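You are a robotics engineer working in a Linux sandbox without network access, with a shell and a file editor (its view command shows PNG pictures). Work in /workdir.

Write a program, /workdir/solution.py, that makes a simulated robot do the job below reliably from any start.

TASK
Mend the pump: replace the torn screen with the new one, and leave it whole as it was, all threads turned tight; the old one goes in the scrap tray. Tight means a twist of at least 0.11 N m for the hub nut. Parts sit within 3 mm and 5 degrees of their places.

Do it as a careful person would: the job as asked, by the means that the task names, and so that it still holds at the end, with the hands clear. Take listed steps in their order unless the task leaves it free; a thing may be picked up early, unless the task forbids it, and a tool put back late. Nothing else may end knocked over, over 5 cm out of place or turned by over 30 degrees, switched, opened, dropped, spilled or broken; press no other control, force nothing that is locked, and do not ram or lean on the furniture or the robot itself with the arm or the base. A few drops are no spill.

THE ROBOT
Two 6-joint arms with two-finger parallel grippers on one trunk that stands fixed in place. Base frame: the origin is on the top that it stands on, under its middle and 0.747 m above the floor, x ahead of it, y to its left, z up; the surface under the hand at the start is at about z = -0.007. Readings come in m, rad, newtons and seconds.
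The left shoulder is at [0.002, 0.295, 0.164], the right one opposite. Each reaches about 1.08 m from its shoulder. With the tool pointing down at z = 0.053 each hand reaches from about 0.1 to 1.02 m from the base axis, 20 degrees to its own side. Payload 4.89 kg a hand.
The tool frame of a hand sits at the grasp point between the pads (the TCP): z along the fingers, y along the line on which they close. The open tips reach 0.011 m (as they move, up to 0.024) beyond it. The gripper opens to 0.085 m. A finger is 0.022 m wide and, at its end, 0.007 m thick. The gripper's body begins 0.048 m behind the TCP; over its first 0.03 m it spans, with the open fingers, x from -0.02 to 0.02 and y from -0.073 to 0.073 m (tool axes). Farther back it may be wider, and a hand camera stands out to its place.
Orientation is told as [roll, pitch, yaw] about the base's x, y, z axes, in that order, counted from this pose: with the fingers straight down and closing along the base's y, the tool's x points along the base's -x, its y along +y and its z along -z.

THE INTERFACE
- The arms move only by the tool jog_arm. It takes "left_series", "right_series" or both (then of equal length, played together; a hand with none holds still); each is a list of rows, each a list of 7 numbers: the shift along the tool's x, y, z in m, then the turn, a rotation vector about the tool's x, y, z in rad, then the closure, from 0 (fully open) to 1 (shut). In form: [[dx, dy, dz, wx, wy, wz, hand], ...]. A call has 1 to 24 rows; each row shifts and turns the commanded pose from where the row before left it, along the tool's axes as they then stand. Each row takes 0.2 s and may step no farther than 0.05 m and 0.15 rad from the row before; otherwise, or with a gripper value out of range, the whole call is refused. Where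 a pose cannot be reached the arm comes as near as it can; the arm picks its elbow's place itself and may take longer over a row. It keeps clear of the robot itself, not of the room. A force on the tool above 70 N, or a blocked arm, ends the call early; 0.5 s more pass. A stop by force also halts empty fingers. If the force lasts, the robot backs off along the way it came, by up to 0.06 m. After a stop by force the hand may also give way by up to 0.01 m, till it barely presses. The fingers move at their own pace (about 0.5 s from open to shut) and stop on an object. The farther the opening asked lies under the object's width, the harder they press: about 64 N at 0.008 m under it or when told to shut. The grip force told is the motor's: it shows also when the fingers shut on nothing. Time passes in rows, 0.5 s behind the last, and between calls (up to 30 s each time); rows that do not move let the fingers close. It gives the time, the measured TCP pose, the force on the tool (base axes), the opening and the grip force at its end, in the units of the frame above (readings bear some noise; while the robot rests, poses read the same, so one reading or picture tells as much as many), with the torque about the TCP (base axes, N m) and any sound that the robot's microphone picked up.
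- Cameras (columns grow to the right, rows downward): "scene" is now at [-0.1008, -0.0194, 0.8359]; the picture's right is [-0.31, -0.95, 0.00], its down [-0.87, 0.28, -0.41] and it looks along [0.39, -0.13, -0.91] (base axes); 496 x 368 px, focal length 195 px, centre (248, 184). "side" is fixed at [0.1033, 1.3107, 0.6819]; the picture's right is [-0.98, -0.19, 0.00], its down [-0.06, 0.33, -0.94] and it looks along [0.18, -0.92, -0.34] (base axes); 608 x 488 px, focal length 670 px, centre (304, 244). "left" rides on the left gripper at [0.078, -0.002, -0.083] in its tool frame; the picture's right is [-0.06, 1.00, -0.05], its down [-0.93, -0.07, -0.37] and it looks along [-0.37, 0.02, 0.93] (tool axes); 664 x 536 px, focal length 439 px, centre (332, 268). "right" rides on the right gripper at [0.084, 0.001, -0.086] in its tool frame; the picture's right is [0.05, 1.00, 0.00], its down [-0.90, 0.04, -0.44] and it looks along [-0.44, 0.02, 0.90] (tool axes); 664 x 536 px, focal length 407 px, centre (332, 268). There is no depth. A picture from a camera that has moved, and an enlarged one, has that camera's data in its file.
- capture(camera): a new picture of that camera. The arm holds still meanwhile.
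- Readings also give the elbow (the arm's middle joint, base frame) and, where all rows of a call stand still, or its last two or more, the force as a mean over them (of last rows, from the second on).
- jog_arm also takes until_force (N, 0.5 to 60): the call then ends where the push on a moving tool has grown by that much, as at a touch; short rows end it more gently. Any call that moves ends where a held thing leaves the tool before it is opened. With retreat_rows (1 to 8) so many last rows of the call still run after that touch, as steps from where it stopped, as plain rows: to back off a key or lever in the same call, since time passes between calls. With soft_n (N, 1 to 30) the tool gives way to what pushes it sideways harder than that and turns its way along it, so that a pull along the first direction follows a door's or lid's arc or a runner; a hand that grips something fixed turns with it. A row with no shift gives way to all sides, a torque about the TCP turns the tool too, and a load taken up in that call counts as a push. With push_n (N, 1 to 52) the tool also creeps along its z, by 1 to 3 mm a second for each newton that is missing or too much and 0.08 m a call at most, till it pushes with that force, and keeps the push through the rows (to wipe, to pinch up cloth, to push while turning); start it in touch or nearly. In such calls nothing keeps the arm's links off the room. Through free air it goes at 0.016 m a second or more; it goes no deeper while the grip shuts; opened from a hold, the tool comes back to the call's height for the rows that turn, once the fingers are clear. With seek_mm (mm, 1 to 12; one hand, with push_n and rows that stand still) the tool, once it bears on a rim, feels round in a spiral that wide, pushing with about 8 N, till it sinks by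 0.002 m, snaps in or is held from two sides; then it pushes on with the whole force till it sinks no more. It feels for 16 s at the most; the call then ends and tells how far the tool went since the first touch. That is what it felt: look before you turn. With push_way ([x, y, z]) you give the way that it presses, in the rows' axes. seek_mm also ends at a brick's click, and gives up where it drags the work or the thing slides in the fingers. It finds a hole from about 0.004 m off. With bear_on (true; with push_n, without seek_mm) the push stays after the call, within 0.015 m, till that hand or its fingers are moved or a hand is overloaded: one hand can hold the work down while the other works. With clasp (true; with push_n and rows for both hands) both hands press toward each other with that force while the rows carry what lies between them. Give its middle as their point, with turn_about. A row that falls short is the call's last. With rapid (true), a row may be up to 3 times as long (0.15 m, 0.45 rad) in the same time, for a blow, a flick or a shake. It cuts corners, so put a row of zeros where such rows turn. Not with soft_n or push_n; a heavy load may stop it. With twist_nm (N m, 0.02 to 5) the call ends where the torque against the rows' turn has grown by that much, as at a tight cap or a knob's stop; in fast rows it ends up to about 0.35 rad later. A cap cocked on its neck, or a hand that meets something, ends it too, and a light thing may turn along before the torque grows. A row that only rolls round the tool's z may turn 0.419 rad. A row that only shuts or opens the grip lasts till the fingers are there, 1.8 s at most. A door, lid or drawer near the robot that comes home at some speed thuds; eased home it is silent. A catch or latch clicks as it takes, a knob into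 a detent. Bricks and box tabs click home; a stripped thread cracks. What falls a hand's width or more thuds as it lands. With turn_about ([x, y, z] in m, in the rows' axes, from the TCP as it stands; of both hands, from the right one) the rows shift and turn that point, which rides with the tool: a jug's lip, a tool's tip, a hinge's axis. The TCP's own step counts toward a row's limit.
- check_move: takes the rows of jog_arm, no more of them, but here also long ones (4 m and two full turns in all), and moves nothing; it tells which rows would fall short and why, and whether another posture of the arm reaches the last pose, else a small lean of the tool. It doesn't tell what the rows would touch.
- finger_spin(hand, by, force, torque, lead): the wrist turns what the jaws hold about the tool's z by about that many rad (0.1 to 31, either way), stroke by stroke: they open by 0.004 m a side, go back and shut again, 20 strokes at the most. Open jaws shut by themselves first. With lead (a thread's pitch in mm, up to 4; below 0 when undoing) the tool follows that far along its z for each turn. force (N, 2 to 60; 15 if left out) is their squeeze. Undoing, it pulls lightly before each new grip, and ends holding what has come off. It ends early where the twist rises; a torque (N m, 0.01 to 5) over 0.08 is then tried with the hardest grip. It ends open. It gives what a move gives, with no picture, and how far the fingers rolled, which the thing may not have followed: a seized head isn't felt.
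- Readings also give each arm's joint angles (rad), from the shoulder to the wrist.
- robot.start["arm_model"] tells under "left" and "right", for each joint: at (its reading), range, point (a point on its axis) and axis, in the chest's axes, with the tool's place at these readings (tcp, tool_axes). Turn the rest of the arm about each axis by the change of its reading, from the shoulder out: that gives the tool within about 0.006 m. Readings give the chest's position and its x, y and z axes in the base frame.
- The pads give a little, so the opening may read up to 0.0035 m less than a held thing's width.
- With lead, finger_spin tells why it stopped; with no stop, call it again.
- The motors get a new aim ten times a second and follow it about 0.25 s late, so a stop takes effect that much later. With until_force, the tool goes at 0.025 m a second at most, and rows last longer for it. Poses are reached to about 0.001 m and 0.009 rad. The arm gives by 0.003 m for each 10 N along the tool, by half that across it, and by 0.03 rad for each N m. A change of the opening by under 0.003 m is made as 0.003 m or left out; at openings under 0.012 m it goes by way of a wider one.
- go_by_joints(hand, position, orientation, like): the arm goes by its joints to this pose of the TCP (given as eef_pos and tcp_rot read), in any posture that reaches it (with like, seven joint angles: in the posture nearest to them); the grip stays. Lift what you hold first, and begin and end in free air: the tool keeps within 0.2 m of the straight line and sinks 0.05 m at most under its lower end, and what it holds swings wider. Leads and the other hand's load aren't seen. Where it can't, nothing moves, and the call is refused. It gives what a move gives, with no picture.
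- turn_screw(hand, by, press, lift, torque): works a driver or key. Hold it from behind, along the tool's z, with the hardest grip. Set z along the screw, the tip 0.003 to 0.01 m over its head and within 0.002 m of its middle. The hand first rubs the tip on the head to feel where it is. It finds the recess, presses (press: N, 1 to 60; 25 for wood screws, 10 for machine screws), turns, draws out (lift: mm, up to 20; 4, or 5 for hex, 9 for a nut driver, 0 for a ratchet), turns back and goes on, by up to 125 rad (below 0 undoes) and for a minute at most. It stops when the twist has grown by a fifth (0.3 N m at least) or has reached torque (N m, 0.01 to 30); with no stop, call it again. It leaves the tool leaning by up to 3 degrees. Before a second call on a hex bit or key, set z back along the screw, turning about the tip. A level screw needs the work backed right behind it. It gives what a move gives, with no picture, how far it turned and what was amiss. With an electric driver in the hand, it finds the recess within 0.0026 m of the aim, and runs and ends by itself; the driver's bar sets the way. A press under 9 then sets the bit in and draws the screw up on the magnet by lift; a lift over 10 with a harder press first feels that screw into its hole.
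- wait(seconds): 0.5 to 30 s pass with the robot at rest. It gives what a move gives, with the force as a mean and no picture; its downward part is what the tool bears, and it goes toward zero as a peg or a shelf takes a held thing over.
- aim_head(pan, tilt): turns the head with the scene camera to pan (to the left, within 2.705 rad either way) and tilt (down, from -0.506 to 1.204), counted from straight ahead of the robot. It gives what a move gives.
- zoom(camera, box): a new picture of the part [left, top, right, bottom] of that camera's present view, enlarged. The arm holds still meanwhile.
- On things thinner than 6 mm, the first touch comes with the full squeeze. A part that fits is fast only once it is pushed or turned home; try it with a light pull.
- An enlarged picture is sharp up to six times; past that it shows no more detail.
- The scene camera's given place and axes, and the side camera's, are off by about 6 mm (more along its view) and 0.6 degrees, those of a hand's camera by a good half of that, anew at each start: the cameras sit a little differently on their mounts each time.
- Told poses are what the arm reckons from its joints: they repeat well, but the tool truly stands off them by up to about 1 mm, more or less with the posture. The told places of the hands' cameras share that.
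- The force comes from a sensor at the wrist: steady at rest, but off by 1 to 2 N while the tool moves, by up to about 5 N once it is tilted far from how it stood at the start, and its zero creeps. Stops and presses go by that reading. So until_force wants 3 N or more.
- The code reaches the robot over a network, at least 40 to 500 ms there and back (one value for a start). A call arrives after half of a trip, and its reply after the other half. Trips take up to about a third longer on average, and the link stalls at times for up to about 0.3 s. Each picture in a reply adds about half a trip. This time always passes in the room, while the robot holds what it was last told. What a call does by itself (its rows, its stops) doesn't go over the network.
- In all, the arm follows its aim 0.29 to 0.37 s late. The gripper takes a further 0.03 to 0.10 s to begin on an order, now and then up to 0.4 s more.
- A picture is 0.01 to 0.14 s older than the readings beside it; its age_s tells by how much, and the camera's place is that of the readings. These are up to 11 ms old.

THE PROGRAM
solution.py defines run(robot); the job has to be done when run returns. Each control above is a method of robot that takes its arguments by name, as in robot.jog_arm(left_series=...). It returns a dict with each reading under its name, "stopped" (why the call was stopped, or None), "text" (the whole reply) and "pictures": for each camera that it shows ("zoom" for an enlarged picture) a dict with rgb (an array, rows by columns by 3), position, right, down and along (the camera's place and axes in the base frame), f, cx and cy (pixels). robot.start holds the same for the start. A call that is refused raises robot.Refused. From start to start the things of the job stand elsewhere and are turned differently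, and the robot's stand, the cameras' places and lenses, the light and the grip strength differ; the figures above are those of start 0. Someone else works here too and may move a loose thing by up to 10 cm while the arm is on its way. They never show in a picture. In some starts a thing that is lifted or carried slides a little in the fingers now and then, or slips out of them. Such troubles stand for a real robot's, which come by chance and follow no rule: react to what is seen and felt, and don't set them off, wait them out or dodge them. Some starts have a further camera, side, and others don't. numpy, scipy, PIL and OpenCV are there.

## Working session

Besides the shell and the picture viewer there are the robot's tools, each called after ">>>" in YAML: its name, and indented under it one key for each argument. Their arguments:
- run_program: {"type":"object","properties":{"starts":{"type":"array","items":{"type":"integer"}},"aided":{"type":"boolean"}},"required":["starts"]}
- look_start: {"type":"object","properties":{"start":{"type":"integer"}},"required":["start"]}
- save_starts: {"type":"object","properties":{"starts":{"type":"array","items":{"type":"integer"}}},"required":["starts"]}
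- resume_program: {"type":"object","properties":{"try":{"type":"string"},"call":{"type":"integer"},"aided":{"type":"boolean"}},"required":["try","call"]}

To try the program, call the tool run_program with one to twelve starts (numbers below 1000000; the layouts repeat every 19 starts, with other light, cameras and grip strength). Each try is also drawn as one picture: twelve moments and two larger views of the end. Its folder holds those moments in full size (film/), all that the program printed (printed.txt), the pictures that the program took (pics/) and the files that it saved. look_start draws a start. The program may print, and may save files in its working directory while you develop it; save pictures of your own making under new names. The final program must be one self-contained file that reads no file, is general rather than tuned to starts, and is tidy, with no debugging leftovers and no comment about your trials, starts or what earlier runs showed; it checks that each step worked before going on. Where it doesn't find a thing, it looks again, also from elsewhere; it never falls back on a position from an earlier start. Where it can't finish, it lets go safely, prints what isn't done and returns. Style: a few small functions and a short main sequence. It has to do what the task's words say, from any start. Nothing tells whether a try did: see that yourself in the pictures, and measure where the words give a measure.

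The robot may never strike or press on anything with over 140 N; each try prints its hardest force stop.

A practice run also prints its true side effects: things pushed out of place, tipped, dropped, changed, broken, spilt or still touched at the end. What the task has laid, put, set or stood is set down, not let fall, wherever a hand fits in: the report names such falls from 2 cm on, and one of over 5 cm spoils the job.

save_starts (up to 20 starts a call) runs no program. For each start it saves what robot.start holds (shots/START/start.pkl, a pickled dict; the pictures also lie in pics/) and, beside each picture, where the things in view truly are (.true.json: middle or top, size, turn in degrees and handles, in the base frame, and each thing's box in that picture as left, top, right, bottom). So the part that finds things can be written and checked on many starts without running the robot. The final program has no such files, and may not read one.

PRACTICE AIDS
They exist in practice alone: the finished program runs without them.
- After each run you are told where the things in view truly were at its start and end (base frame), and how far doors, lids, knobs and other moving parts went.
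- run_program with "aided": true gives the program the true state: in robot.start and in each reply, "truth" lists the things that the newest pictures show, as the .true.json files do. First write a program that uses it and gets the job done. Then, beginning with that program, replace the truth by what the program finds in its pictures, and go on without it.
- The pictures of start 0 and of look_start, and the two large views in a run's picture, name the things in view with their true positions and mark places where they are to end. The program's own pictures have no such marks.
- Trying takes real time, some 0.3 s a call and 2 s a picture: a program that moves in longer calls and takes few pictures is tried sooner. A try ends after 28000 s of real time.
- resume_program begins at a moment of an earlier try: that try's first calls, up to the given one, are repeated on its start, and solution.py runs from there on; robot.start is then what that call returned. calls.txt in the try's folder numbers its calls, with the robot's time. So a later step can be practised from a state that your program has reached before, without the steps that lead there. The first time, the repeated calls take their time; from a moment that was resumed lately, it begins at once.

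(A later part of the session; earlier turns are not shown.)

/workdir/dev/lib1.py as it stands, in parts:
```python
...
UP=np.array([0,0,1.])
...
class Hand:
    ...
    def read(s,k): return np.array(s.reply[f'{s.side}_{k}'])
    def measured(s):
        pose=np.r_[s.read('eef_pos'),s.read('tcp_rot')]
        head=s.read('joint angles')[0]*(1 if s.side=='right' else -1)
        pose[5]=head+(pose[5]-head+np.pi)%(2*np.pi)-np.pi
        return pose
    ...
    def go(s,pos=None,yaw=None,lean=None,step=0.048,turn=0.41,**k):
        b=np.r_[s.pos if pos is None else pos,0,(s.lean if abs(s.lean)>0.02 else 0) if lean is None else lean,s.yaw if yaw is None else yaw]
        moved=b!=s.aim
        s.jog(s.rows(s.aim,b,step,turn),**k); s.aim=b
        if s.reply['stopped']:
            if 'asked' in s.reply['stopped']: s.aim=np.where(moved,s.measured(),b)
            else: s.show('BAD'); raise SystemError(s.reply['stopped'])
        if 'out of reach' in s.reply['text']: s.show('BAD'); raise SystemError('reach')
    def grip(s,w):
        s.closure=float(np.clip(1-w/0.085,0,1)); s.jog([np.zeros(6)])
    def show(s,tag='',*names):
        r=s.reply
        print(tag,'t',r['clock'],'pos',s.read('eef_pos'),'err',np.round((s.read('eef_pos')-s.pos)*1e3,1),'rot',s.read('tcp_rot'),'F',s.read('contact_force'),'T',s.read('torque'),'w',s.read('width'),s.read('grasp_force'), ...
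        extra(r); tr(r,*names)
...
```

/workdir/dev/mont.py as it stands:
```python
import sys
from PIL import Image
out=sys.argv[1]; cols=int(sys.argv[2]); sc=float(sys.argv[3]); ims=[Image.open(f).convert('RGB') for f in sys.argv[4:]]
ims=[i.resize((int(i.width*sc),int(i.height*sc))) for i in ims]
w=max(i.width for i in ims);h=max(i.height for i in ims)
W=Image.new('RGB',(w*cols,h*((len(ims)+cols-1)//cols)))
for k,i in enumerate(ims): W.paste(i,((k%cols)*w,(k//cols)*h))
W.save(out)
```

```bash
cd /workdir && cat dev/lib1.py > solution.py && cat >> solution.py <<'EOF'
def run(robot):
    hands=[Hand(robot,'left'),Hand(robot,'right')]
    log=[]; T={}
    def look(h,tag):
        r=robot.capture(camera=h.side)
        for t in r['truth']: T[t['name']]=t
        log.append(dict(tag=tag,side=h.side,pic=r['pictures'][h.side],pose=h.measured(),truth=r['truth']))
    def park(h): h.go([0.36,np.sign(h.base[1])*0.46,0.42],0,0.4)
    try:
        for h in hands:
            h.go([*h.pos[:2],0.42]); park(h)
        for h in hands:
            sg=np.sign(h.base[1])
            look(h,'survey')
            h.go([0.40,sg*0.2,0.42],0,0.4); look(h,'survey')
            h.go([0.26,sg*0.12,0.42],0,0.4); look(h,'survey')
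            park(h)
        cap=T['spindle cap']; c=np.array(cap['centre'][:2]); top=cap['foot_top_z'][1]
        hands.sort(key=lambda h:-np.linalg.norm(h.base-c))
        for h in hands:
            b=np.arctan2(*(c-h.base)[::-1])
            h.go([*c,0.34],b,0); h.go([*c,top+0.06])
            for k in (-1,0,1):
                h.go(yaw=b+k*np.pi/2); look(h,'spin')
            h.go([*c,top+0.06],b,0.55); look(h,'top')
            if h is hands[0]: h.go([*c,0.34]); park(h)
        h.go([*c,top+0.04],b,0); h.grip(0); h.go([*c,top],step=0.003,until_force=4); h.show('touch','spindle cap','pump housing')
        h.go([*c,top+0.04]); h.grip(0.04); h.go([*c,cap['foot_top_z'][0]+0.0252],step=0.01,until_force=6); h.grip(0); h.show('grip','spindle cap')
        F=[]
        for i in range(12):
            h.go(h.pos+0.0012*UP); F.append(float(h.read('contact_force')[2]))
            if 'pop' in h.reply['text']: break
        print('PULL',F,'pop' in h.reply['text']); h.show('pulled','spindle cap','pump housing')
    finally:
        pickle.dump((log,T),open('log.pkl','wb'))
EOF
```

```text
(no output)
```

>>> run_program:
  starts: [1,2,3,4,5,6,7,8,9,10,11,12]
  aided: true

```text
start 1: the program ran to its end; ended at 62 s after 49 calls; force stops 0; side effects: wash cap is still touched; picture: runs/016_start1/film.png
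truly, at the start (base frame, m): pump housing middle [0.275, 0.004, 0.085], turned 128.0 degrees; new screen middle [0.203, -0.276, 0.008], turned -150.0 degrees; filter guard middle [0.275, 0.005, 0.093], turned 128.0 degrees; spray arm middle [0.275, 0.005, 0.129], turned 128.0 degrees; hub nut middle [0.275, 0.005, 0.151], turned -162.0 degrees; spindle cap middle [0.275, 0.005, 0.171], turned 128.0 degrees; torn screen middle [0.275, 0.005, 0.073], turned 128.0 degrees; scrap tray top [0.124, 0.187, 0.002], turned 94.0 degrees; honey jar middle [0.379, -0.256, 0.046], turned -110.0 degrees
truly, at the end (base frame, m): pump housing middle [0.275, 0.004, 0.085], turned 128.0 degrees; new screen middle [0.203, -0.276, 0.008], turned -150.0 degrees; filter guard middle [0.275, 0.005, 0.093], turned 128.0 degrees; spray arm middle [0.275, 0.005, 0.129], turned 128.0 degrees; hub nut middle [0.275, 0.005, 0.151], turned -162.0 degrees; spindle cap middle [0.276, 0.005, 0.177], turned 128.0 degrees; torn screen middle [0.275, 0.005, 0.073], turned 128.0 degrees; scrap tray top [0.124, 0.187, 0.002], turned 94.0 degrees; scrap tray middle [0.124, 0.187, 0.011], turned 94.0 degrees; honey jar middle [0.379, -0.256, 0.046], turned -110.0 degrees; ketchup bottle middle [0.244, -0.501, 0.093], turned -52.0 degrees
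touch t 53.0 pos [0.2749 0.0056 0.2062] err [-0.1  0.6  0. ] rot [ 1.000e-03  3.000e-03 -1.091e+00] F [0.4 0.3 1.4] T [-0.01  0.07  0.01] w 0.0 50.4 stopped in row 8 (left hand): the force on the tool changed by as much as was asked; the commanded pose now lies on the row's line, as far along as the tool got
    > spindle cap [0.275, 0.005, 0.171] 128.0 0 [0.16, 0.182]
    > pump housing [0.275, 0.004, 0.085] 128.0 0 [-0.002, 0.171]
grip t 58.6 pos [0.2753 0.0053 0.1853] err [0.3 0.3 0.1] rot [ 0.004  0.004 -1.092] F [0.5 1.4 0.6] T [-0.05 -0.13  0.  ] w 0.0227 61.9 
    > spindle cap [0.275, 0.005, 0.171] 128.0 0 [0.16, 0.182]
PULL [-2.8, -5.7, -9.3, 0.9] True
pulled t 62.4 pos [0.2756 0.0053 0.19  ] err [ 0.6  0.3 -0. ] rot [ 0.004  0.    -1.092] F [ 0.4 -0.2  0.9] T [ 0.04  0.07 -0.01] w 0.0227 61.5 
    | heard: pop
    > spindle cap [0.276, 0.005, 0.176] 128.0 0 [0.165, 0.187]
    > pump housing [0.275, 0.004, 0.085] 128.0 0 [-0.002, 0.171]

start 2: the program ran to its end; ended at 82 s after 47 calls; force stops 0; side effects: wash cap is still touched; picture: runs/016_start2/film.png
truly, at the start (base frame, m): pump housing middle [0.314, 0.101, 0.077], turned -83.0 degrees; new screen middle [0.237, -0.111, 0.007], turned 121.0 degrees; filter guard middle [0.313, 0.101, 0.086], turned -83.0 degrees; spray arm middle [0.313, 0.101, 0.119], turned -83.0 degrees; hub nut middle [0.313, 0.101, 0.137], turned -83.0 degrees; spindle cap middle [0.313, 0.101, 0.157], turned -83.0 degrees; torn screen middle [0.313, 0.101, 0.067], turned -83.0 degrees; scrap tray top [0.307, 0.382, 0.002], turned -97.0 degrees; leaflet middle [0.594, 0.241, 0.124], turned -95.0 degrees
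truly, at the end (base frame, m): pump housing middle [0.314, 0.101, 0.077], turned -83.0 degrees; new screen middle [0.237, -0.111, 0.007], turned 121.0 degrees; filter guard middle [0.313, 0.101, 0.086], turned -83.0 degrees; spray arm middle [0.313, 0.101, 0.119], turned -83.0 degrees; hub nut middle [0.313, 0.101, 0.137], turned -83.0 degrees; spindle cap middle [0.313, 0.101, 0.159], turned -83.0 degrees; torn screen middle [0.313, 0.101, 0.067], turned -83.0 degrees; scrap tray top [0.307, 0.382, 0.002], turned -97.0 degrees; leaflet middle [0.594, 0.241, 0.124], turned -95.0 degrees; scrap tray middle [0.307, 0.382, 0.01], turned -97.0 degrees
touch t 72.2 pos [0.3134 0.1005 0.1912] err [ 0.4 -0.5  0. ] rot [ 0.004  0.    -0.897] F [-0.5 -0.8  0.4] T [ 0.12 -0.06  0.02] w 0.0 40.7 stopped in row 9 (left hand): the force on the tool changed by as much as was asked; the commanded pose now lies on the row's line, as far along as the tool got
    > spindle cap [0.313, 0.101, 0.157] -83.0 0 [0.147, 0.168]
    > pump housing [0.314, 0.101, 0.077] -83.0 0 [-0.002, 0.157]
grip t 79.0 pos [0.3131 0.1    0.1723] err [ 0.1 -1.   0.1] rot [ 0.002  0.    -0.897] F [-2.6 -1.8  0.6] T [ 0.   -0.08  0.01] w 0.0209 54.7 
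    > spindle cap [0.313, 0.101, 0.157] -83.0 0 [0.147, 0.168]
PULL [-2.9, -0.2] True
pulled t 81.7 pos [0.3131 0.0999 0.1746] err [ 0.1 -1.1  0. ] rot [ 0.005  0.    -0.897] F [ 0.1  0.  -0.2] T [ 0.04  0.01 -0.01] w 0.0209 54.3 
    | heard: pop
    > spindle cap [0.313, 0.101, 0.159] -83.0 0 [0.149, 0.17]
    > pump housing [0.314, 0.101, 0.077] -83.0 0 [-0.002, 0.157]

start 3: the program crashed; ended at 26 s after 19 calls; force stops 0; side effects: none; picture: runs/016_start3/film.png
truly, at the start (base frame, m): pump housing middle [0.181, 0.167, 0.075], turned -76.0 degrees; new screen middle [0.343, 0.41, 0.008], turned 55.0 degrees; filter guard middle [0.18, 0.167, 0.083], turned -76.0 degrees; spray arm middle [0.18, 0.167, 0.115], turned -76.0 degrees; hub nut middle [0.18, 0.167, 0.132], turned -76.0 degrees; spindle cap middle [0.18, 0.167, 0.152], turned -76.0 degrees; torn screen middle [0.18, 0.167, 0.066], turned -76.0 degrees; scrap tray top [0.329, -0.032, 0.004], turned -94.0 degrees; leaflet middle [0.627, 0.364, 0.123], turned -101.0 degrees
truly, at the end (base frame, m): pump housing middle [0.181, 0.167, 0.075], turned -76.0 degrees; new screen middle [0.343, 0.41, 0.008], turned 55.0 degrees; filter guard middle [0.181, 0.167, 0.083], turned -77.0 degrees; spray arm middle [0.181, 0.168, 0.115], turned -100.0 degrees; hub nut middle [0.18, 0.167, 0.132], turned -76.0 degrees; spindle cap middle [0.18, 0.167, 0.152], turned -76.0 degrees; torn screen middle [0.181, 0.167, 0.066], turned -77.0 degrees; scrap tray top [0.329, -0.032, 0.004], turned -94.0 degrees; scrap tray middle [0.329, -0.032, 0.012], turned -94.0 degrees; cereal box middle [0.266, 0.675, 0.14], turned 117.0 degrees; leaflet middle [0.627, 0.364, 0.123], turned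 -101.0 degrees
BAD t 26.3 pos [0.1802 0.1665 0.2201] err [ 0.2 -0.5 -0.9] rot [-0.002 -0.002  0.984] F [ 0.1 -1.3  0.4] T [ 0.18  0.02 -0.02] w 0.0853 0.0 
    | right hand out of reach, approached as far as the arm can: row 2 (row 2: the arm would meet the other arm; short by 0.0 m and 0.401 rad)
Traceback (most recent call last):
  File "solution.py", line 81, in run
    h.go(yaw=b+k*np.pi/2); look(h,'spin')
    ~~~~^^^^^^^^^^^^^^^^^
  File "solution.py", line 40, in go
    if 'out of reach' in s.reply['text']: s.show('BAD'); raise SystemError('reach')
                                                         ^^^^^^^^^^^^^^^^^^^^^^^^^^
SystemError: reach

start 4: the program ran to its end; ended at 64 s after 52 calls; force stops 0; side effects: wash cap is still touched; picture: runs/016_start4/film.png
truly, at the start (base frame, m): pump housing middle [0.192, 0.061, 0.077], turned -74.0 degrees; new screen middle [0.078, 0.261, 0.0], turned -19.0 degrees; filter guard middle [0.191, 0.061, 0.086], turned -74.0 degrees; bearing ring middle [0.191, 0.061, 0.104], turned -74.0 degrees; spray arm middle [0.191, 0.061, 0.122], turned -74.0 degrees; hub nut middle [0.191, 0.061, 0.143], turned -130.0 degrees; spindle cap middle [0.191, 0.061, 0.164], turned -74.0 degrees; torn screen middle [0.191, 0.061, 0.066], turned -74.0 degrees; scrap tray top [0.273, -0.133, -0.005], turned -92.0 degrees; leaflet middle [0.525, 0.204, 0.117], turned -72.0 degrees
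truly, at the end (base frame, m): pump housing middle [0.192, 0.061, 0.077], turned -74.0 degrees; new screen middle [0.078, 0.261, 0.0], turned -19.0 degrees; filter guard middle [0.191, 0.061, 0.086], turned -74.0 degrees; bearing ring middle [0.191, 0.061, 0.104], turned -74.0 degrees; spray arm middle [0.191, 0.061, 0.122], turned -74.0 degrees; hub nut middle [0.191, 0.061, 0.143], turned -130.0 degrees; spindle cap middle [0.191, 0.062, 0.17], turned -74.0 degrees; torn screen middle [0.191, 0.061, 0.066], turned -74.0 degrees; scrap tray top [0.273, -0.133, -0.005], turned -92.0 degrees; scrap tray middle [0.273, -0.133, 0.003], turned -92.0 degrees; leaflet middle [0.525, 0.204, 0.117], turned -72.0 degrees
touch t 51.4 pos [0.1914 0.0609 0.1992] err [ 0.4 -0.1  0. ] rot [ 0.     0.002 -1.218] F [0.4 0.1 0.9] T [0.   0.06 0.  ] w 0.0 66.3 stopped in row 8 (left hand): the force on the tool changed by as much as was asked; the commanded pose now lies on the row's line, as far along as the tool got
    > spindle cap [0.191, 0.061, 0.164] -74.0 0 [0.153, 0.175]
    > pump housing [0.192, 0.061, 0.077] -74.0 0 [-0.009, 0.163]
grip t 57.0 pos [0.1914 0.0608 0.1784] err [ 0.4 -0.2  0.2] rot [ 0.     0.    -1.218] F [ 0.  -0.2  1. ] T [ 0.03 -0.01  0.  ] w 0.0232 76.6 
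    > spindle cap [0.191, 0.061, 0.164] -74.0 0 [0.153, 0.175]
PULL [-2.8, -5.9, -9.3, -15.6, -19.3, -22.4, -0.2] True
pulled t 64.0 pos [0.1913 0.0613 0.1851] err [ 0.3  0.3 -1.5] rot [ 0.     0.    -1.218] F [ 0.1 -0.3 -0.2] T [0.05 0.01 0.  ] w 0.0232 76.2 
    | heard: pop
    > spindle cap [0.191, 0.062, 0.17] -74.0 0 [0.159, 0.182]
    > pump housing [0.192, 0.061, 0.077] -74.0 0 [-0.009, 0.163]

start 5: the program ran to its end; ended at 71 s after 57 calls; force stops 0; side effects: wash cap is still touched; picture: runs/016_start5/film.png
truly, at the start (base frame, m): pump housing middle [0.289, 0.062, 0.076], turned -82.0 degrees; new screen middle [0.262, 0.293, 0.007], turned 145.0 degrees; filter guard middle [0.288, 0.062, 0.084], turned -82.0 degrees; spray arm middle [0.288, 0.062, 0.116], turned -82.0 degrees; hub nut middle [0.288, 0.062, 0.134], turned 9.0 degrees; spindle cap middle [0.288, 0.062, 0.154], turned -82.0 degrees; torn screen middle [0.288, 0.062, 0.066], turned -82.0 degrees; scrap tray top [0.181, -0.212, 0.002], turned -90.0 degrees; soda can middle [0.562, 0.424, 0.059], turned 76.0 degrees; leaflet middle [0.526, 0.04, 0.125], turned -80.0 degrees; honey jar middle [0.322, 0.482, 0.046], turned 118.0 degrees; instant noodle cup middle [0.39, -0.455, 0.048], turned 178.0 degrees
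truly, at the end (base frame, m): pump housing middle [0.289, 0.062, 0.084], turned -82.0 degrees; new screen middle [0.262, 0.293, 0.007], turned 145.0 degrees; filter guard middle [0.288, 0.062, 0.092], turned -82.0 degrees; spray arm middle [0.288, 0.062, 0.124], turned -82.0 degrees; hub nut middle [0.288, 0.062, 0.142], turned 9.0 degrees; spindle cap middle [0.288, 0.062, 0.162], turned -82.0 degrees; torn screen middle [0.288, 0.062, 0.074], turned -82.0 degrees; scrap tray top [0.181, -0.212, 0.002], turned -90.0 degrees; leaflet middle [0.526, 0.04, 0.125], turned -80.0 degrees; scrap tray middle [0.181, -0.212, 0.011], turned -90.0 degrees; instant noodle cup middle [0.39, -0.455, 0.048], turned 178.0 degrees; honey jar middle [0.322, 0.482, 0.046], turned 118.0 degrees
touch t 53.9 pos [0.2882 0.0622 0.1876] err [0.2 0.2 0. ] rot [ 0.004 -0.005 -1.003] F [-0.4  0.2  1.6] T [-0.02 -0.05  0.03] w 0.0 76.0 stopped in row 8 (left hand): the force on the tool changed by as much as was asked; the commanded pose now lies on the row's line, as far along as the tool got
    > spindle cap [0.288, 0.062, 0.154] -82.0 0 [0.144, 0.164]
    > pump housing [0.289, 0.062, 0.076] -82.0 0 [-0.002, 0.153]
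grip t 59.5 pos [0.2878 0.0621 0.1699] err [-0.2  0.1  0.7] rot [-0.005 -0.004 -1.005] F [-2.3 -0.9  1.6] T [-0.03 -0.1  -0.01] w 0.0208 95.6 
    > spindle cap [0.288, 0.062, 0.154] -82.0 0 [0.144, 0.164]
PULL [-2.5, -5.2, -8.9, -12.3, -15.7, -18.2, -18.7, -18.6, -18.8, -19.2, -19.3, -19.6] False
pulled t 70.8 pos [0.2878 0.0626 0.1779] err [-0.2  0.6 -5.7] rot [-0.006 -0.002 -1.004] F [ -0.1   0.6 -19.6] T [-0.06 -0.01  0.02] w 0.0208 95.9 
    > spindle cap [0.288, 0.062, 0.162] -82.0 0 [0.152, 0.172]
    > pump housing [0.289, 0.062, 0.084] -82.0 0 [0.006, 0.162]

start 6: the program crashed; ended at 33 s after 25 calls; force stops 0; side effects: none; picture: runs/016_start6/film.png
truly, at the start (base frame, m): pump housing middle [0.154, 0.099, 0.07], turned -89.0 degrees; new screen middle [0.321, 0.325, 0.003], turned -47.0 degrees; filter guard middle [0.153, 0.099, 0.078], turned -89.0 degrees; spray arm middle [0.153, 0.099, 0.11], turned -89.0 degrees; torn screen middle [0.153, 0.099, 0.061], turned -89.0 degrees; scrap tray top [0.252, -0.121, -0.001], turned -82.0 degrees; leaflet middle [0.56, 0.138, 0.121], turned -77.0 degrees
truly, at the end (base frame, m): pump housing middle [0.154, 0.099, 0.07], turned -89.0 degrees; new screen middle [0.321, 0.325, 0.003], turned -47.0 degrees; filter guard middle [0.153, 0.099, 0.078], turned -89.0 degrees; spray arm middle [0.153, 0.099, 0.11], turned -89.0 degrees; hub nut middle [0.153, 0.099, 0.127], turned 26.0 degrees; spindle cap middle [0.153, 0.099, 0.147], turned -89.0 degrees; torn screen middle [0.153, 0.099, 0.061], turned -89.0 degrees; scrap tray top [0.252, -0.121, -0.001], turned -82.0 degrees; scrap tray middle [0.252, -0.121, 0.007], turned -82.0 degrees; leaflet middle [0.56,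 0.138, 0.121], turned -77.0 degrees
BAD t 32.6 pos [0.1527 0.0992 0.2159] err [-0.3  0.2 -0.1] rot [-2.000e-03  2.480e-01  2.257e+00] F [0.6 1.  0.1] T [-0.14  0.09 -0.02] w 0.0853 0.1 
    | right hand out of reach, approached as far as the arm can: row 6 (row 6: the arm would meet the other arm; short by 0.0 m and 0.087 rad)
Traceback (most recent call last):
  File "solution.py", line 82, in run
    h.go([*c,top+0.06],b,0.55); look(h,'top')
    ~~~~^^^^^^^^^^^^^^^^^^^^^^
  File "solution.py", line 40, in go
    if 'out of reach' in s.reply['text']: s.show('BAD'); raise SystemError('reach')
                                                         ^^^^^^^^^^^^^^^^^^^^^^^^^^
SystemError: reach

start 7: the program ran to its end; ended at 75 s after 57 calls; force stops 0; side effects: wash cap is still touched; picture: runs/016_start7/film.png
truly, at the start (base frame, m): pump housing middle [0.225, 0.152, 0.083], turned -100.0 degrees; new screen middle [0.327, 0.367, 0.007], turned 142.0 degrees; filter guard middle [0.224, 0.153, 0.092], turned -100.0 degrees; spray arm middle [0.224, 0.153, 0.128], turned -100.0 degrees; hub nut middle [0.224, 0.153, 0.149], turned 88.0 degrees; spindle cap middle [0.224, 0.153, 0.17], turned -100.0 degrees; torn screen middle [0.224, 0.153, 0.072], turned -100.0 degrees; scrap tray top [0.232, -0.075, 0.002], turned -94.0 degrees; ketchup bottle middle [0.464, -0.083, 0.093], turned -114.0 degrees; leaflet middle [0.606, 0.227, 0.124], turned -101.0 degrees
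truly, at the end (base frame, m): pump housing middle [0.225, 0.152, 0.085], turned -99.0 degrees; new screen middle [0.327, 0.367, 0.007], turned 142.0 degrees; filter guard middle [0.224, 0.153, 0.094], turned -99.0 degrees; spray arm middle [0.223, 0.152, 0.13], turned -99.0 degrees; hub nut middle [0.223, 0.152, 0.152], turned 89.0 degrees; spindle cap middle [0.223, 0.152, 0.172], turned -99.0 degrees; torn screen middle [0.224, 0.153, 0.074], turned -99.0 degrees; scrap tray top [0.232, -0.075, 0.002], turned -94.0 degrees; scrap tray middle [0.232, -0.075, 0.01], turned -94.0 degrees; ketchup bottle middle [0.464, -0.083, 0.093], turned -114.0 degrees; leaflet middle [0.606, 0.227, 0.124], turned -101.0 degrees
touch t 57.4 pos [0.2238 0.1528 0.2051] err [-0.2 -0.2  0. ] rot [ 0.     0.    -1.019] F [-0.2  0.1  1.8] T [0.   0.   0.02] w 0.0 43.8 stopped in row 8 (left hand): the force on the tool changed by as much as was asked; the commanded pose now lies on the row's line, as far along as the tool got
    > spindle cap [0.224, 0.153, 0.17] -100.0 0 [0.159, 0.181]
    > pump housing [0.225, 0.152, 0.083] -100.0 0 [-0.002, 0.169]
grip t 63.2 pos [0.2242 0.1533 0.1847] err [0.2 0.3 0.5] rot [ 0.002  0.    -1.019] F [1.1 1.  1.6] T [-0.01 -0.04  0.02] w 0.0231 53.7 
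    > spindle cap [0.224, 0.153, 0.17] -100.0 0 [0.159, 0.181]
PULL [-2.0, -5.0, -7.8, -10.5, -13.0, -15.6, -20.8, -23.3, -25.5, -27.9, -36.8, -36.8] False
pulled t 75.4 pos [0.223  0.1532 0.1869] err [ -1.    0.2 -11.7] rot [-0.004  0.003 -1.019] F [ -0.4   0.  -36.8] T [0.03 0.01 0.  ] w 0.0228 54.1 
    > spindle cap [0.223, 0.152, 0.172] -99.0 0 [0.161, 0.183]
    > pump housing [0.225, 0.152, 0.085] -99.0 0 [-0.001, 0.172]

start 8: the program ran to its end; ended at 76 s after 57 calls; force stops 0; side effects: wash cap is still touched; picture: runs/016_start8/film.png
truly, at the start (base frame, m): pump housing middle [0.424, 0.078, 0.079], turned -127.0 degrees; new screen middle [0.25, 0.347, 0.001], turned -32.0 degrees; filter guard middle [0.423, 0.079, 0.088], turned -127.0 degrees; bearing ring middle [0.423, 0.079, 0.106], turned -127.0 degrees; spray arm middle [0.423, 0.079, 0.124], turned -127.0 degrees; hub nut middle [0.423, 0.079, 0.146], turned 50.0 degrees; spindle cap middle [0.423, 0.079, 0.167], turned -127.0 degrees; torn screen middle [0.423, 0.079, 0.068], turned -127.0 degrees; scrap tray top [0.293, -0.149, -0.004], turned -92.0 degrees; paper towel roll middle [0.465, 0.383, 0.131], turned -133.0 degrees; leaflet middle [0.677, 0.157, 0.119], turned -95.0 degrees
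truly, at the end (base frame, m): pump housing middle [0.425, 0.08, 0.082], turned -127.0 degrees; new screen middle [0.25, 0.347, 0.001], turned -32.0 degrees; filter guard middle [0.424, 0.08, 0.091], turned -127.0 degrees; spray arm middle [0.424, 0.08, 0.127], turned -127.0 degrees; hub nut middle [0.423, 0.08, 0.149], turned 50.0 degrees; spindle cap middle [0.423, 0.08, 0.17], turned -125.0 degrees; torn screen middle [0.424, 0.08, 0.07], turned -127.0 degrees; scrap tray top [0.293, -0.149, -0.004], turned -92.0 degrees; leaflet middle [0.677, 0.157, 0.119], turned -95.0 degrees; paper towel roll middle [0.465, 0.383, 0.131], turned -133.0 degrees; scrap tray middle [0.293, -0.149, 0.004], turned -92.0 degrees
touch t 58.2 pos [0.4226 0.0791 0.2017] err [-0.4  0.1  0. ] rot [ 0.002  0.002 -0.751] F [ 0.3 -0.3  1.6] T [0.04 0.06 0.  ] w 0.0 32.4 stopped in row 8 (left hand): the force on the tool changed by as much as was asked; the commanded pose now lies on the row's line, as far along as the tool got
    > spindle cap [0.423, 0.079, 0.167] -127.0 0 [0.156, 0.178]
    > pump housing [0.424, 0.078, 0.079] -127.0 0 [-0.008, 0.166]
grip t 64.1 pos [0.4229 0.0792 0.1819] err [-0.1  0.2  0.7] rot [ 0.004  0.    -0.751] F [1.3 1.  1.1] T [0.05 0.03 0.01] w 0.0231 43.3 
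    > spindle cap [0.423, 0.079, 0.167] -127.0 0 [0.156, 0.178]
PULL [0.6, -5.1, -8.9, -12.1, -15.2, -18.6, -24.8, -28.2, -31.5, -34.5, -34.8, -34.9] False
pulled t 76.3 pos [0.4228 0.0802 0.1845] err [ -0.2   1.2 -11.1] rot [ 0.     0.003 -0.75 ] F [  0.2  -0.3 -34.9] T [0.04 0.09 0.02] w 0.0231 43.3 
    > spindle cap [0.423, 0.08, 0.17] -125.0 1 [0.158, 0.181]
    > pump housing [0.425, 0.08, 0.082] -127.0 0 [-0.006, 0.17]

start 9: the program ran to its end; ended at 77 s after 53 calls; force stops 0; side effects: wash cap is still touched; picture: runs/016_start9/film.png
truly, at the start (base frame, m): pump housing middle [0.264, -0.115, 0.084], turned -96.0 degrees; new screen middle [0.274, -0.34, 0.006], turned 175.0 degrees; filter guard middle [0.263, -0.115, 0.093], turned -96.0 degrees; spray arm middle [0.263, -0.115, 0.129], turned -96.0 degrees; hub nut middle [0.263, -0.115, 0.151], turned 63.0 degrees; spindle cap middle [0.263, -0.115, 0.172], turned -96.0 degrees; torn screen middle [0.263, -0.115, 0.073], turned -96.0 degrees; scrap tray top [0.214, 0.141, 0.001], turned -82.0 degrees; leaflet middle [0.552, -0.117, 0.126], turned -66.0 degrees; instant noodle cup middle [0.586, -0.455, 0.047], turned -58.0 degrees
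truly, at the end (base frame, m): pump housing middle [0.264, -0.115, 0.084], turned -96.0 degrees; new screen middle [0.274, -0.34, 0.006], turned 175.0 degrees; filter guard middle [0.263, -0.115, 0.093], turned -96.0 degrees; spray arm middle [0.263, -0.115, 0.129], turned -96.0 degrees; hub nut middle [0.263, -0.115, 0.151], turned 63.0 degrees; spindle cap middle [0.263, -0.115, 0.182], turned -96.0 degrees; torn screen middle [0.263, -0.115, 0.073], turned -96.0 degrees; scrap tray top [0.214, 0.141, 0.001], turned -82.0 degrees; leaflet middle [0.552, -0.117, 0.126], turned -66.0 degrees; scrap tray middle [0.214, 0.141, 0.009], turned -82.0 degrees
touch t 62.2 pos [ 0.2633 -0.1155  0.2069] err [ 0.3 -0.5  0. ] rot [-0.003  0.004  0.986] F [0.  0.3 1. ] T [-0.05  0.01  0.01] w 0.0 53.8 stopped in row 8 (right hand): the force on the tool changed by as much as was asked; the commanded pose now lies on the row's line, as far along as the tool got
    > spindle cap [0.263, -0.115, 0.172] -96.0 0 [0.161, 0.183]
    > pump housing [0.264, -0.115, 0.084] -96.0 0 [-0.003, 0.171]
grip t 68.2 pos [ 0.2627 -0.1153  0.1866] err [-0.3 -0.3  0.4] rot [-0.003  0.002  0.986] F [0.  0.  0.8] T [0.04 0.02 0.01] w 0.0233 66.7 
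    > spindle cap [0.263, -0.115, 0.172] -96.0 0 [0.161, 0.183]
PULL [-2.7, -6.0, -9.5, -12.7, -19.0, -22.6, -26.0, -0.3] True
pulled t 76.7 pos [ 0.263  -0.1153  0.1961] err [ 0.  -0.3  0.3] rot [0.003 0.    0.984] F [ 0.2  0.3 -0.3] T [-0.04  0.03 -0.01] w 0.0233 66.6 
    | heard: pop
    > spindle cap [0.263, -0.115, 0.182] -96.0 0 [0.17, 0.193]
    > pump housing [0.264, -0.115, 0.084] -96.0 0 [-0.003, 0.171]

start 10: the program ran to its end; ended at 72 s after 50 calls; force stops 0; side effects: wash cap is still touched; picture: runs/016_start10/film.png
truly, at the start (base frame, m): pump housing middle [0.337, 0.184, 0.082], turned -78.0 degrees; new screen middle [0.388, 0.402, 0.005], turned 133.0 degrees; filter guard middle [0.336, 0.184, 0.091], turned -78.0 degrees; spray arm middle [0.336, 0.184, 0.127], turned -78.0 degrees; hub nut middle [0.336, 0.184, 0.149], turned -134.0 degrees; spindle cap middle [0.336, 0.184, 0.169], turned -78.0 degrees; torn screen middle [0.336, 0.184, 0.071], turned -78.0 degrees; scrap tray top [0.244, -0.046, 0.0], turned -99.0 degrees; leaflet middle [0.614, 0.186, 0.13], turned -95.0 degrees; scrap tray middle [0.244, -0.046, 0.008], turned -99.0 degrees; chickpeas can middle [0.428, -0.246, 0.051], turned -88.0 degrees
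truly, at the end (base frame, m): pump housing middle [0.337, 0.184, 0.082], turned -78.0 degrees; new screen middle [0.388, 0.402, 0.005], turned 133.0 degrees; filter guard middle [0.336, 0.184, 0.091], turned -78.0 degrees; spray arm middle [0.336, 0.184, 0.127], turned -78.0 degrees; hub nut middle [0.336, 0.184, 0.149], turned -134.0 degrees; spindle cap middle [0.336, 0.184, 0.174], turned -78.0 degrees; torn screen middle [0.336, 0.184, 0.071], turned -78.0 degrees; scrap tray top [0.244, -0.046, 0.0], turned -99.0 degrees; leaflet middle [0.614, 0.186, 0.13], turned -95.0 degrees; scrap tray middle [0.244, -0.046, 0.008], turned -99.0 degrees; chickpeas can middle [0.428, -0.246, 0.051], turned -88.0 degrees
touch t 60.9 pos [0.336  0.1843 0.204 ] err [0.  0.3 0. ] rot [ 0.     0.    -0.707] F [ 0.3 -0.1  1. ] T [0.03 0.05 0.01] w 0.0 65.0 stopped in row 8 (left hand): the force on the tool changed by as much as was asked; the commanded pose now lies on the row's line, as far along as the tool got
    > spindle cap [0.336, 0.184, 0.169] -78.0 0 [0.158, 0.18]
    > pump housing [0.337, 0.184, 0.082] -78.0 0 [-0.004, 0.168]
grip t 66.9 pos [0.3366 0.185  0.1839] err [0.6 1.  0.7] rot [ 0.002  0.    -0.707] F [2.3 2.2 1.1] T [ 0.06  0.04 -0.01] w 0.0232 74.2 
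    > spindle cap [0.336, 0.184, 0.169] -78.0 0 [0.158, 0.18]
PULL [0.3, -5.2, -8.1, -10.5, -0.2] True
pulled t 72.3 pos [0.3363 0.1841 0.1893] err [0.3 0.1 0.1] rot [ 0.002  0.    -0.707] F [ 0.9  1.5 -0.2] T [ 0.06  0.01 -0.01] w 0.0232 74.2 
    | heard: pop
    > spindle cap [0.336, 0.184, 0.174] -78.0 0 [0.163, 0.186]
    > pump housing [0.337, 0.184, 0.082] -78.0 0 [-0.004, 0.168]

start 11: the program ran to its end; ended at 63 s after 49 calls; force stops 0; side effects: wash cap is still touched; picture: runs/016_start11/film.png
truly, at the start (base frame, m): pump housing middle [0.389, 0.15, 0.078], turned -81.0 degrees; new screen middle [0.109, 0.222, 0.0], turned 29.0 degrees; filter guard middle [0.388, 0.149, 0.087], turned -81.0 degrees; spray arm middle [0.388, 0.149, 0.123], turned -81.0 degrees; hub nut middle [0.388, 0.149, 0.146], turned -101.0 degrees; spindle cap middle [0.388, 0.149, 0.166], turned -81.0 degrees; torn screen middle [0.388, 0.149, 0.067], turned -81.0 degrees; scrap tray top [0.277, -0.106, -0.005], turned -88.0 degrees; toilet paper roll middle [0.599, -0.119, 0.041], turned 123.0 degrees; leaflet middle [0.646, 0.247, 0.125], turned -93.0 degrees; applesauce jar middle [0.481, 0.572, 0.061], turned -177.0 degrees; scrap tray middle [0.277, -0.106, 0.003], turned -88.0 degrees
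truly, at the end (base frame, m): pump housing middle [0.389, 0.15, 0.078], turned -81.0 degrees; new screen middle [0.109, 0.222, 0.0], turned 29.0 degrees; filter guard middle [0.388, 0.149, 0.087], turned -81.0 degrees; spray arm middle [0.388, 0.149, 0.123], turned -81.0 degrees; hub nut middle [0.388, 0.149, 0.146], turned -101.0 degrees; spindle cap middle [0.388, 0.149, 0.17], turned -80.0 degrees; torn screen middle [0.388, 0.149, 0.067], turned -81.0 degrees; scrap tray top [0.277, -0.106, -0.005], turned -88.0 degrees; leaflet middle [0.646, 0.247, 0.125], turned -93.0 degrees; scrap tray middle [0.277, -0.106, 0.003], turned -88.0 degrees; toilet paper roll middle [0.599, -0.119, 0.041], turned 123.0 degrees; applesauce jar middle [0.481, 0.572, 0.061], turned -177.0 degrees
touch t 53.2 pos [0.388  0.1492 0.2009] err [0.  0.2 0. ] rot [-0.002 -0.004 -0.69 ] F [ 0.6 -0.1  1.2] T [0.01 0.1  0.01] w 0.0 22.7 stopped in row 8 (left hand): the force on the tool changed by as much as was asked; the commanded pose now lies on the row's line, as far along as the tool got
    > spindle cap [0.388, 0.149, 0.166] -81.0 0 [0.154, 0.177]
    > pump housing [0.389, 0.15, 0.078] -81.0 0 [-0.009, 0.165]
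grip t 58.9 pos [0.3882 0.1492 0.1805] err [0.2 0.2 0.3] rot [ 0.    -0.004 -0.69 ] F [-0.1  0.   0.5] T [ 0.02 -0.04  0.01] w 0.023 31.5 
    > spindle cap [0.388, 0.149, 0.166] -80.0 0 [0.154, 0.177]
PULL [-3.0, -6.3, -9.6, -0.5] True
pulled t 62.6 pos [0.3883 0.1494 0.185 ] err [ 0.3  0.4 -0. ] rot [-0.002 -0.005 -0.689] F [-0.1  0.3 -0.5] T [-0.05 -0.02  0.  ] w 0.023 31.4 
    | heard: pop
    > spindle cap [0.388, 0.149, 0.17] -80.0 0 [0.159, 0.181]
    > pump housing [0.389, 0.15, 0.078] -81.0 0 [-0.009, 0.165]

start 12: the program ran to its end; ended at 77 s after 50 calls; force stops 0; side effects: wash cap is still touched; picture: runs/016_start12/film.png
truly, at the start (base frame, m): pump housing middle [0.292, 0.032, 0.078], turned -106.0 degrees; new screen middle [0.375, 0.31, 0.005], turned -170.0 degrees; filter guard middle [0.291, 0.033, 0.086], turned -106.0 degrees; spray arm middle [0.291, 0.033, 0.121], turned -106.0 degrees; hub nut middle [0.291, 0.033, 0.141], turned -7.0 degrees; spindle cap middle [0.291, 0.033, 0.16], turned -106.0 degrees; torn screen middle [0.291, 0.033, 0.067], turned -106.0 degrees; scrap tray top [0.21, -0.155, 0.0], turned -98.0 degrees; applesauce jar middle [0.444, -0.243, 0.066], turned 64.0 degrees; cereal box middle [0.414, -0.492, 0.136], turned -150.0 degrees; leaflet middle [0.579, 0.088, 0.124], turned -97.0 degrees
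truly, at the end (base frame, m): pump housing middle [0.292, 0.032, 0.078], turned -106.0 degrees; new screen middle [0.375, 0.31, 0.005], turned -170.0 degrees; filter guard middle [0.291, 0.033, 0.086], turned -106.0 degrees; spray arm middle [0.291, 0.033, 0.121], turned -106.0 degrees; hub nut middle [0.291, 0.033, 0.141], turned -7.0 degrees; spindle cap middle [0.291, 0.033, 0.167], turned -106.0 degrees; torn screen middle [0.291, 0.033, 0.067], turned -106.0 degrees; scrap tray top [0.21, -0.155, 0.0], turned -98.0 degrees; scrap tray middle [0.21, -0.155, 0.008], turned -98.0 degrees; cereal box middle [0.414, -0.492, 0.136], turned -150.0 degrees; leaflet middle [0.579, 0.088, 0.124], turned -97.0 degrees; applesauce jar middle [0.444, -0.243, 0.066], turned 64.0 degrees
touch t 64.9 pos [0.2911 0.0331 0.1949] err [0.1 0.1 0. ] rot [ 0.    -0.002 -1.032] F [0.1 0.5 1. ] T [-0.04  0.02  0.  ] w 0.0 34.9 stopped in row 8 (left hand): the force on the tool changed by as much as was asked; the commanded pose now lies on the row's line, as far along as the tool got
    > spindle cap [0.291, 0.033, 0.16] -106.0 0 [0.15, 0.171]
    > pump housing [0.292, 0.032, 0.078] -106.0 0 [-0.004, 0.16]
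grip t 71.0 pos [0.2904 0.0327 0.1755] err [-0.6 -0.3  0.3] rot [-0.002 -0.002 -1.032] F [-2.3 -1.5  0.7] T [ 0.    0.01 -0.02] w 0.0221 44.8 
    > spindle cap [0.291, 0.033, 0.16] -106.0 0 [0.15, 0.171]
PULL [-2.1, -4.8, -7.3, -9.9, 0.6] True
pulled t 76.7 pos [0.2909 0.033  0.1816] err [-0.1  0.   0.4] rot [-0.002  0.    -1.031] F [-0.7  0.1  0.6] T [ 0.05  0.18 -0.01] w 0.0221 44.9 
    | heard: pop
    > spindle cap [0.291, 0.033, 0.167] -106.0 0 [0.156, 0.177]
    > pump housing [0.292, 0.032, 0.078] -106.0 0 [-0.004, 0.16]
```

```bash
cd /workdir && ls runs/016_start3/pics runs/016_start3/film && python dev/mont.py m.png 3 0.75 $(ls runs/016_start3/pics/*.png | grep -v 000_ | head -6)
```

```text
runs/016_start3/film:
00_0s.png
01_0s.png
02_5s.png
03_5s.png
04_11s.png
05_11s.png
06_18s.png
07_18s.png
08_24s.png
09_24s.png
10_26s.png
11_26s.png

runs/016_start3/pics:
000_left.json
000_left.png
000_right.json
000_right.png
000_scene.json
000_scene.png
000_side.json
000_side.png
006_left.json
006_left.png
008_left.json
008_left.png
011_left.json
011_left.png
013_right.json
013_right.png
015_right.json
015_right.png
018_right.json
018_right.png
```

View /workdir/m.png

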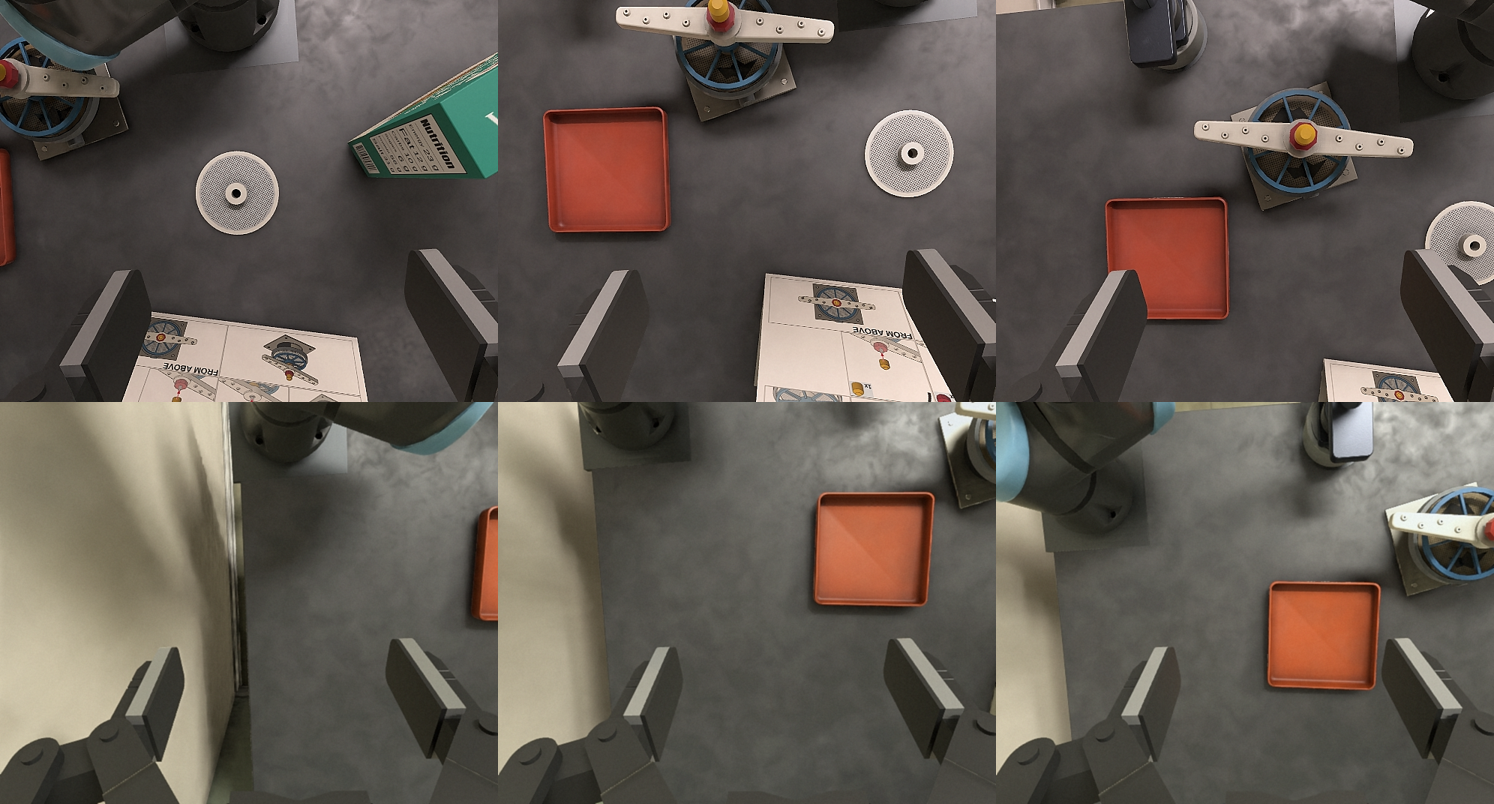

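```bash
cd /workdir && cat > dev/v.py <<'EOF'
import pickle,glob,numpy as np,cv2
def load(run): return pickle.load(open(f'/workdir/runs/{run}/log.pkl','rb'))
def project(p,pts):
    d=pts-np.array(p['position']); w=np.maximum(d@np.array(p['along']),1e-6)
    return (p['cx']+p['f']*(d@np.array(p['right']))/w).astype('f4'),(p['cy']+p['f']*(d@np.array(p['down']))/w).astype('f4')
def grid(z,res=0.004):
    X,Y=np.meshgrid(np.arange(-0.1,0.8,res),np.arange(-0.9,0.9,res),indexing='ij'); return np.stack([X,Y,np.full_like(X,z)],-1)
def mont(ims,cols,out='/workdir/m.png'):
    h=max(i.shape[0] for i in ims); w=max(i.shape[1] for i in ims)
    W=np.zeros((h*((len(ims)+cols-1)//cols),w*cols,3),'u1')
    for k,i in enumerate(ims):
        if i.ndim==2: i=np.dstack([i]*3)
        W[k//cols*h:k//cols*h+i.shape[0],k%cols*w:k%cols*w+i.shape[1]]=i
    cv2.imwrite(out,W[...,::-1])
EOF
python - <<'EOF'
import sys; sys.path.insert(0,'dev')
from v import *
ims=[]
for s in range(1,13):
    log,T=load(f'016_start{s}')
    G=grid(-0.004); acc=[]
    for l in log:
        if l['tag']!='survey': continue
        p=l['pic']; u,v=project(p,G); im=cv2.remap(p['rgb'],u,v,1).astype(float)
        im[(u<0)|(v<0)|(u>663)|(v>535)]=np.nan; acc.append(im)
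    import warnings; warnings.simplefilter('ignore')
    im=np.nan_to_num(np.nanmedian(acc,0)).astype('u1')
    for g in np.arange(-0.8,0.9,0.2): im[::3,int(round((g+0.9)/0.004))]=(255,0,255)
    for g in np.arange(0,0.8,0.2): im[int(round((g+0.1)/0.004)),::3]=(255,0,255)
    ims.append(im)
mont(ims,3)
EOF
```

```text
(no output)
```

View /workdir/m.png

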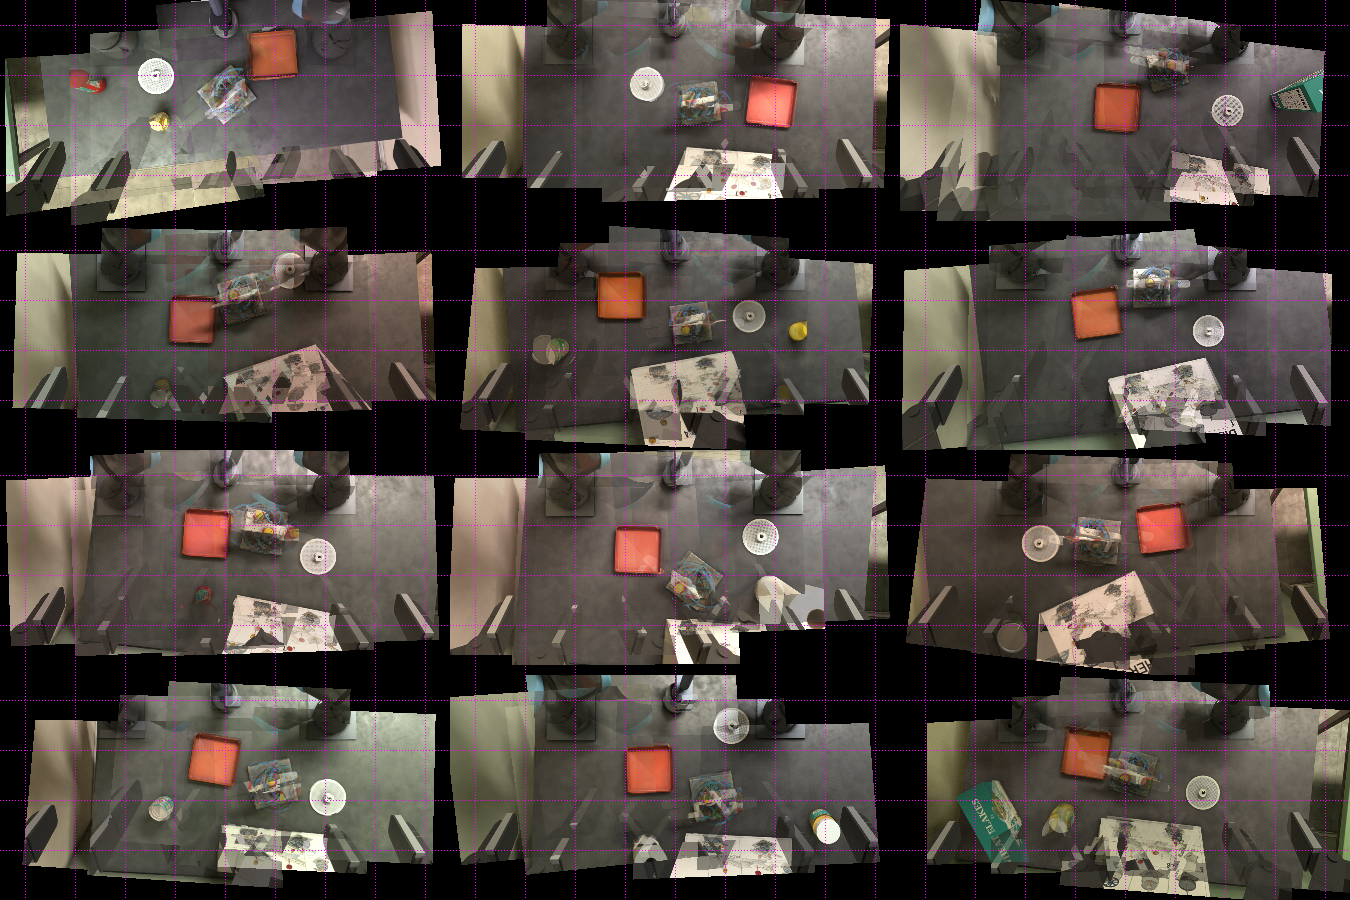

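```bash
cd /workdir && python - <<'EOF'
import sys; sys.path.insert(0,'dev')
from v import *
ims=[]
for s in (1,5,9):
    log,T=load(f'016_start{s}')
    L=[l for l in log if l['tag']!='survey']
    for i in (1,3,7): ims.append(cv2.resize(L[i]['pic']['rgb'],None,fx=0.75,fy=0.75))
mont(ims,3)
EOF
ls runs/012_start0/pics/*.png | wc -l; python dev/mont.py m2.png 4 0.56 $(ls runs/012_start0/pics/*right.png | tail -19 | head -16)
```

```text
22
```

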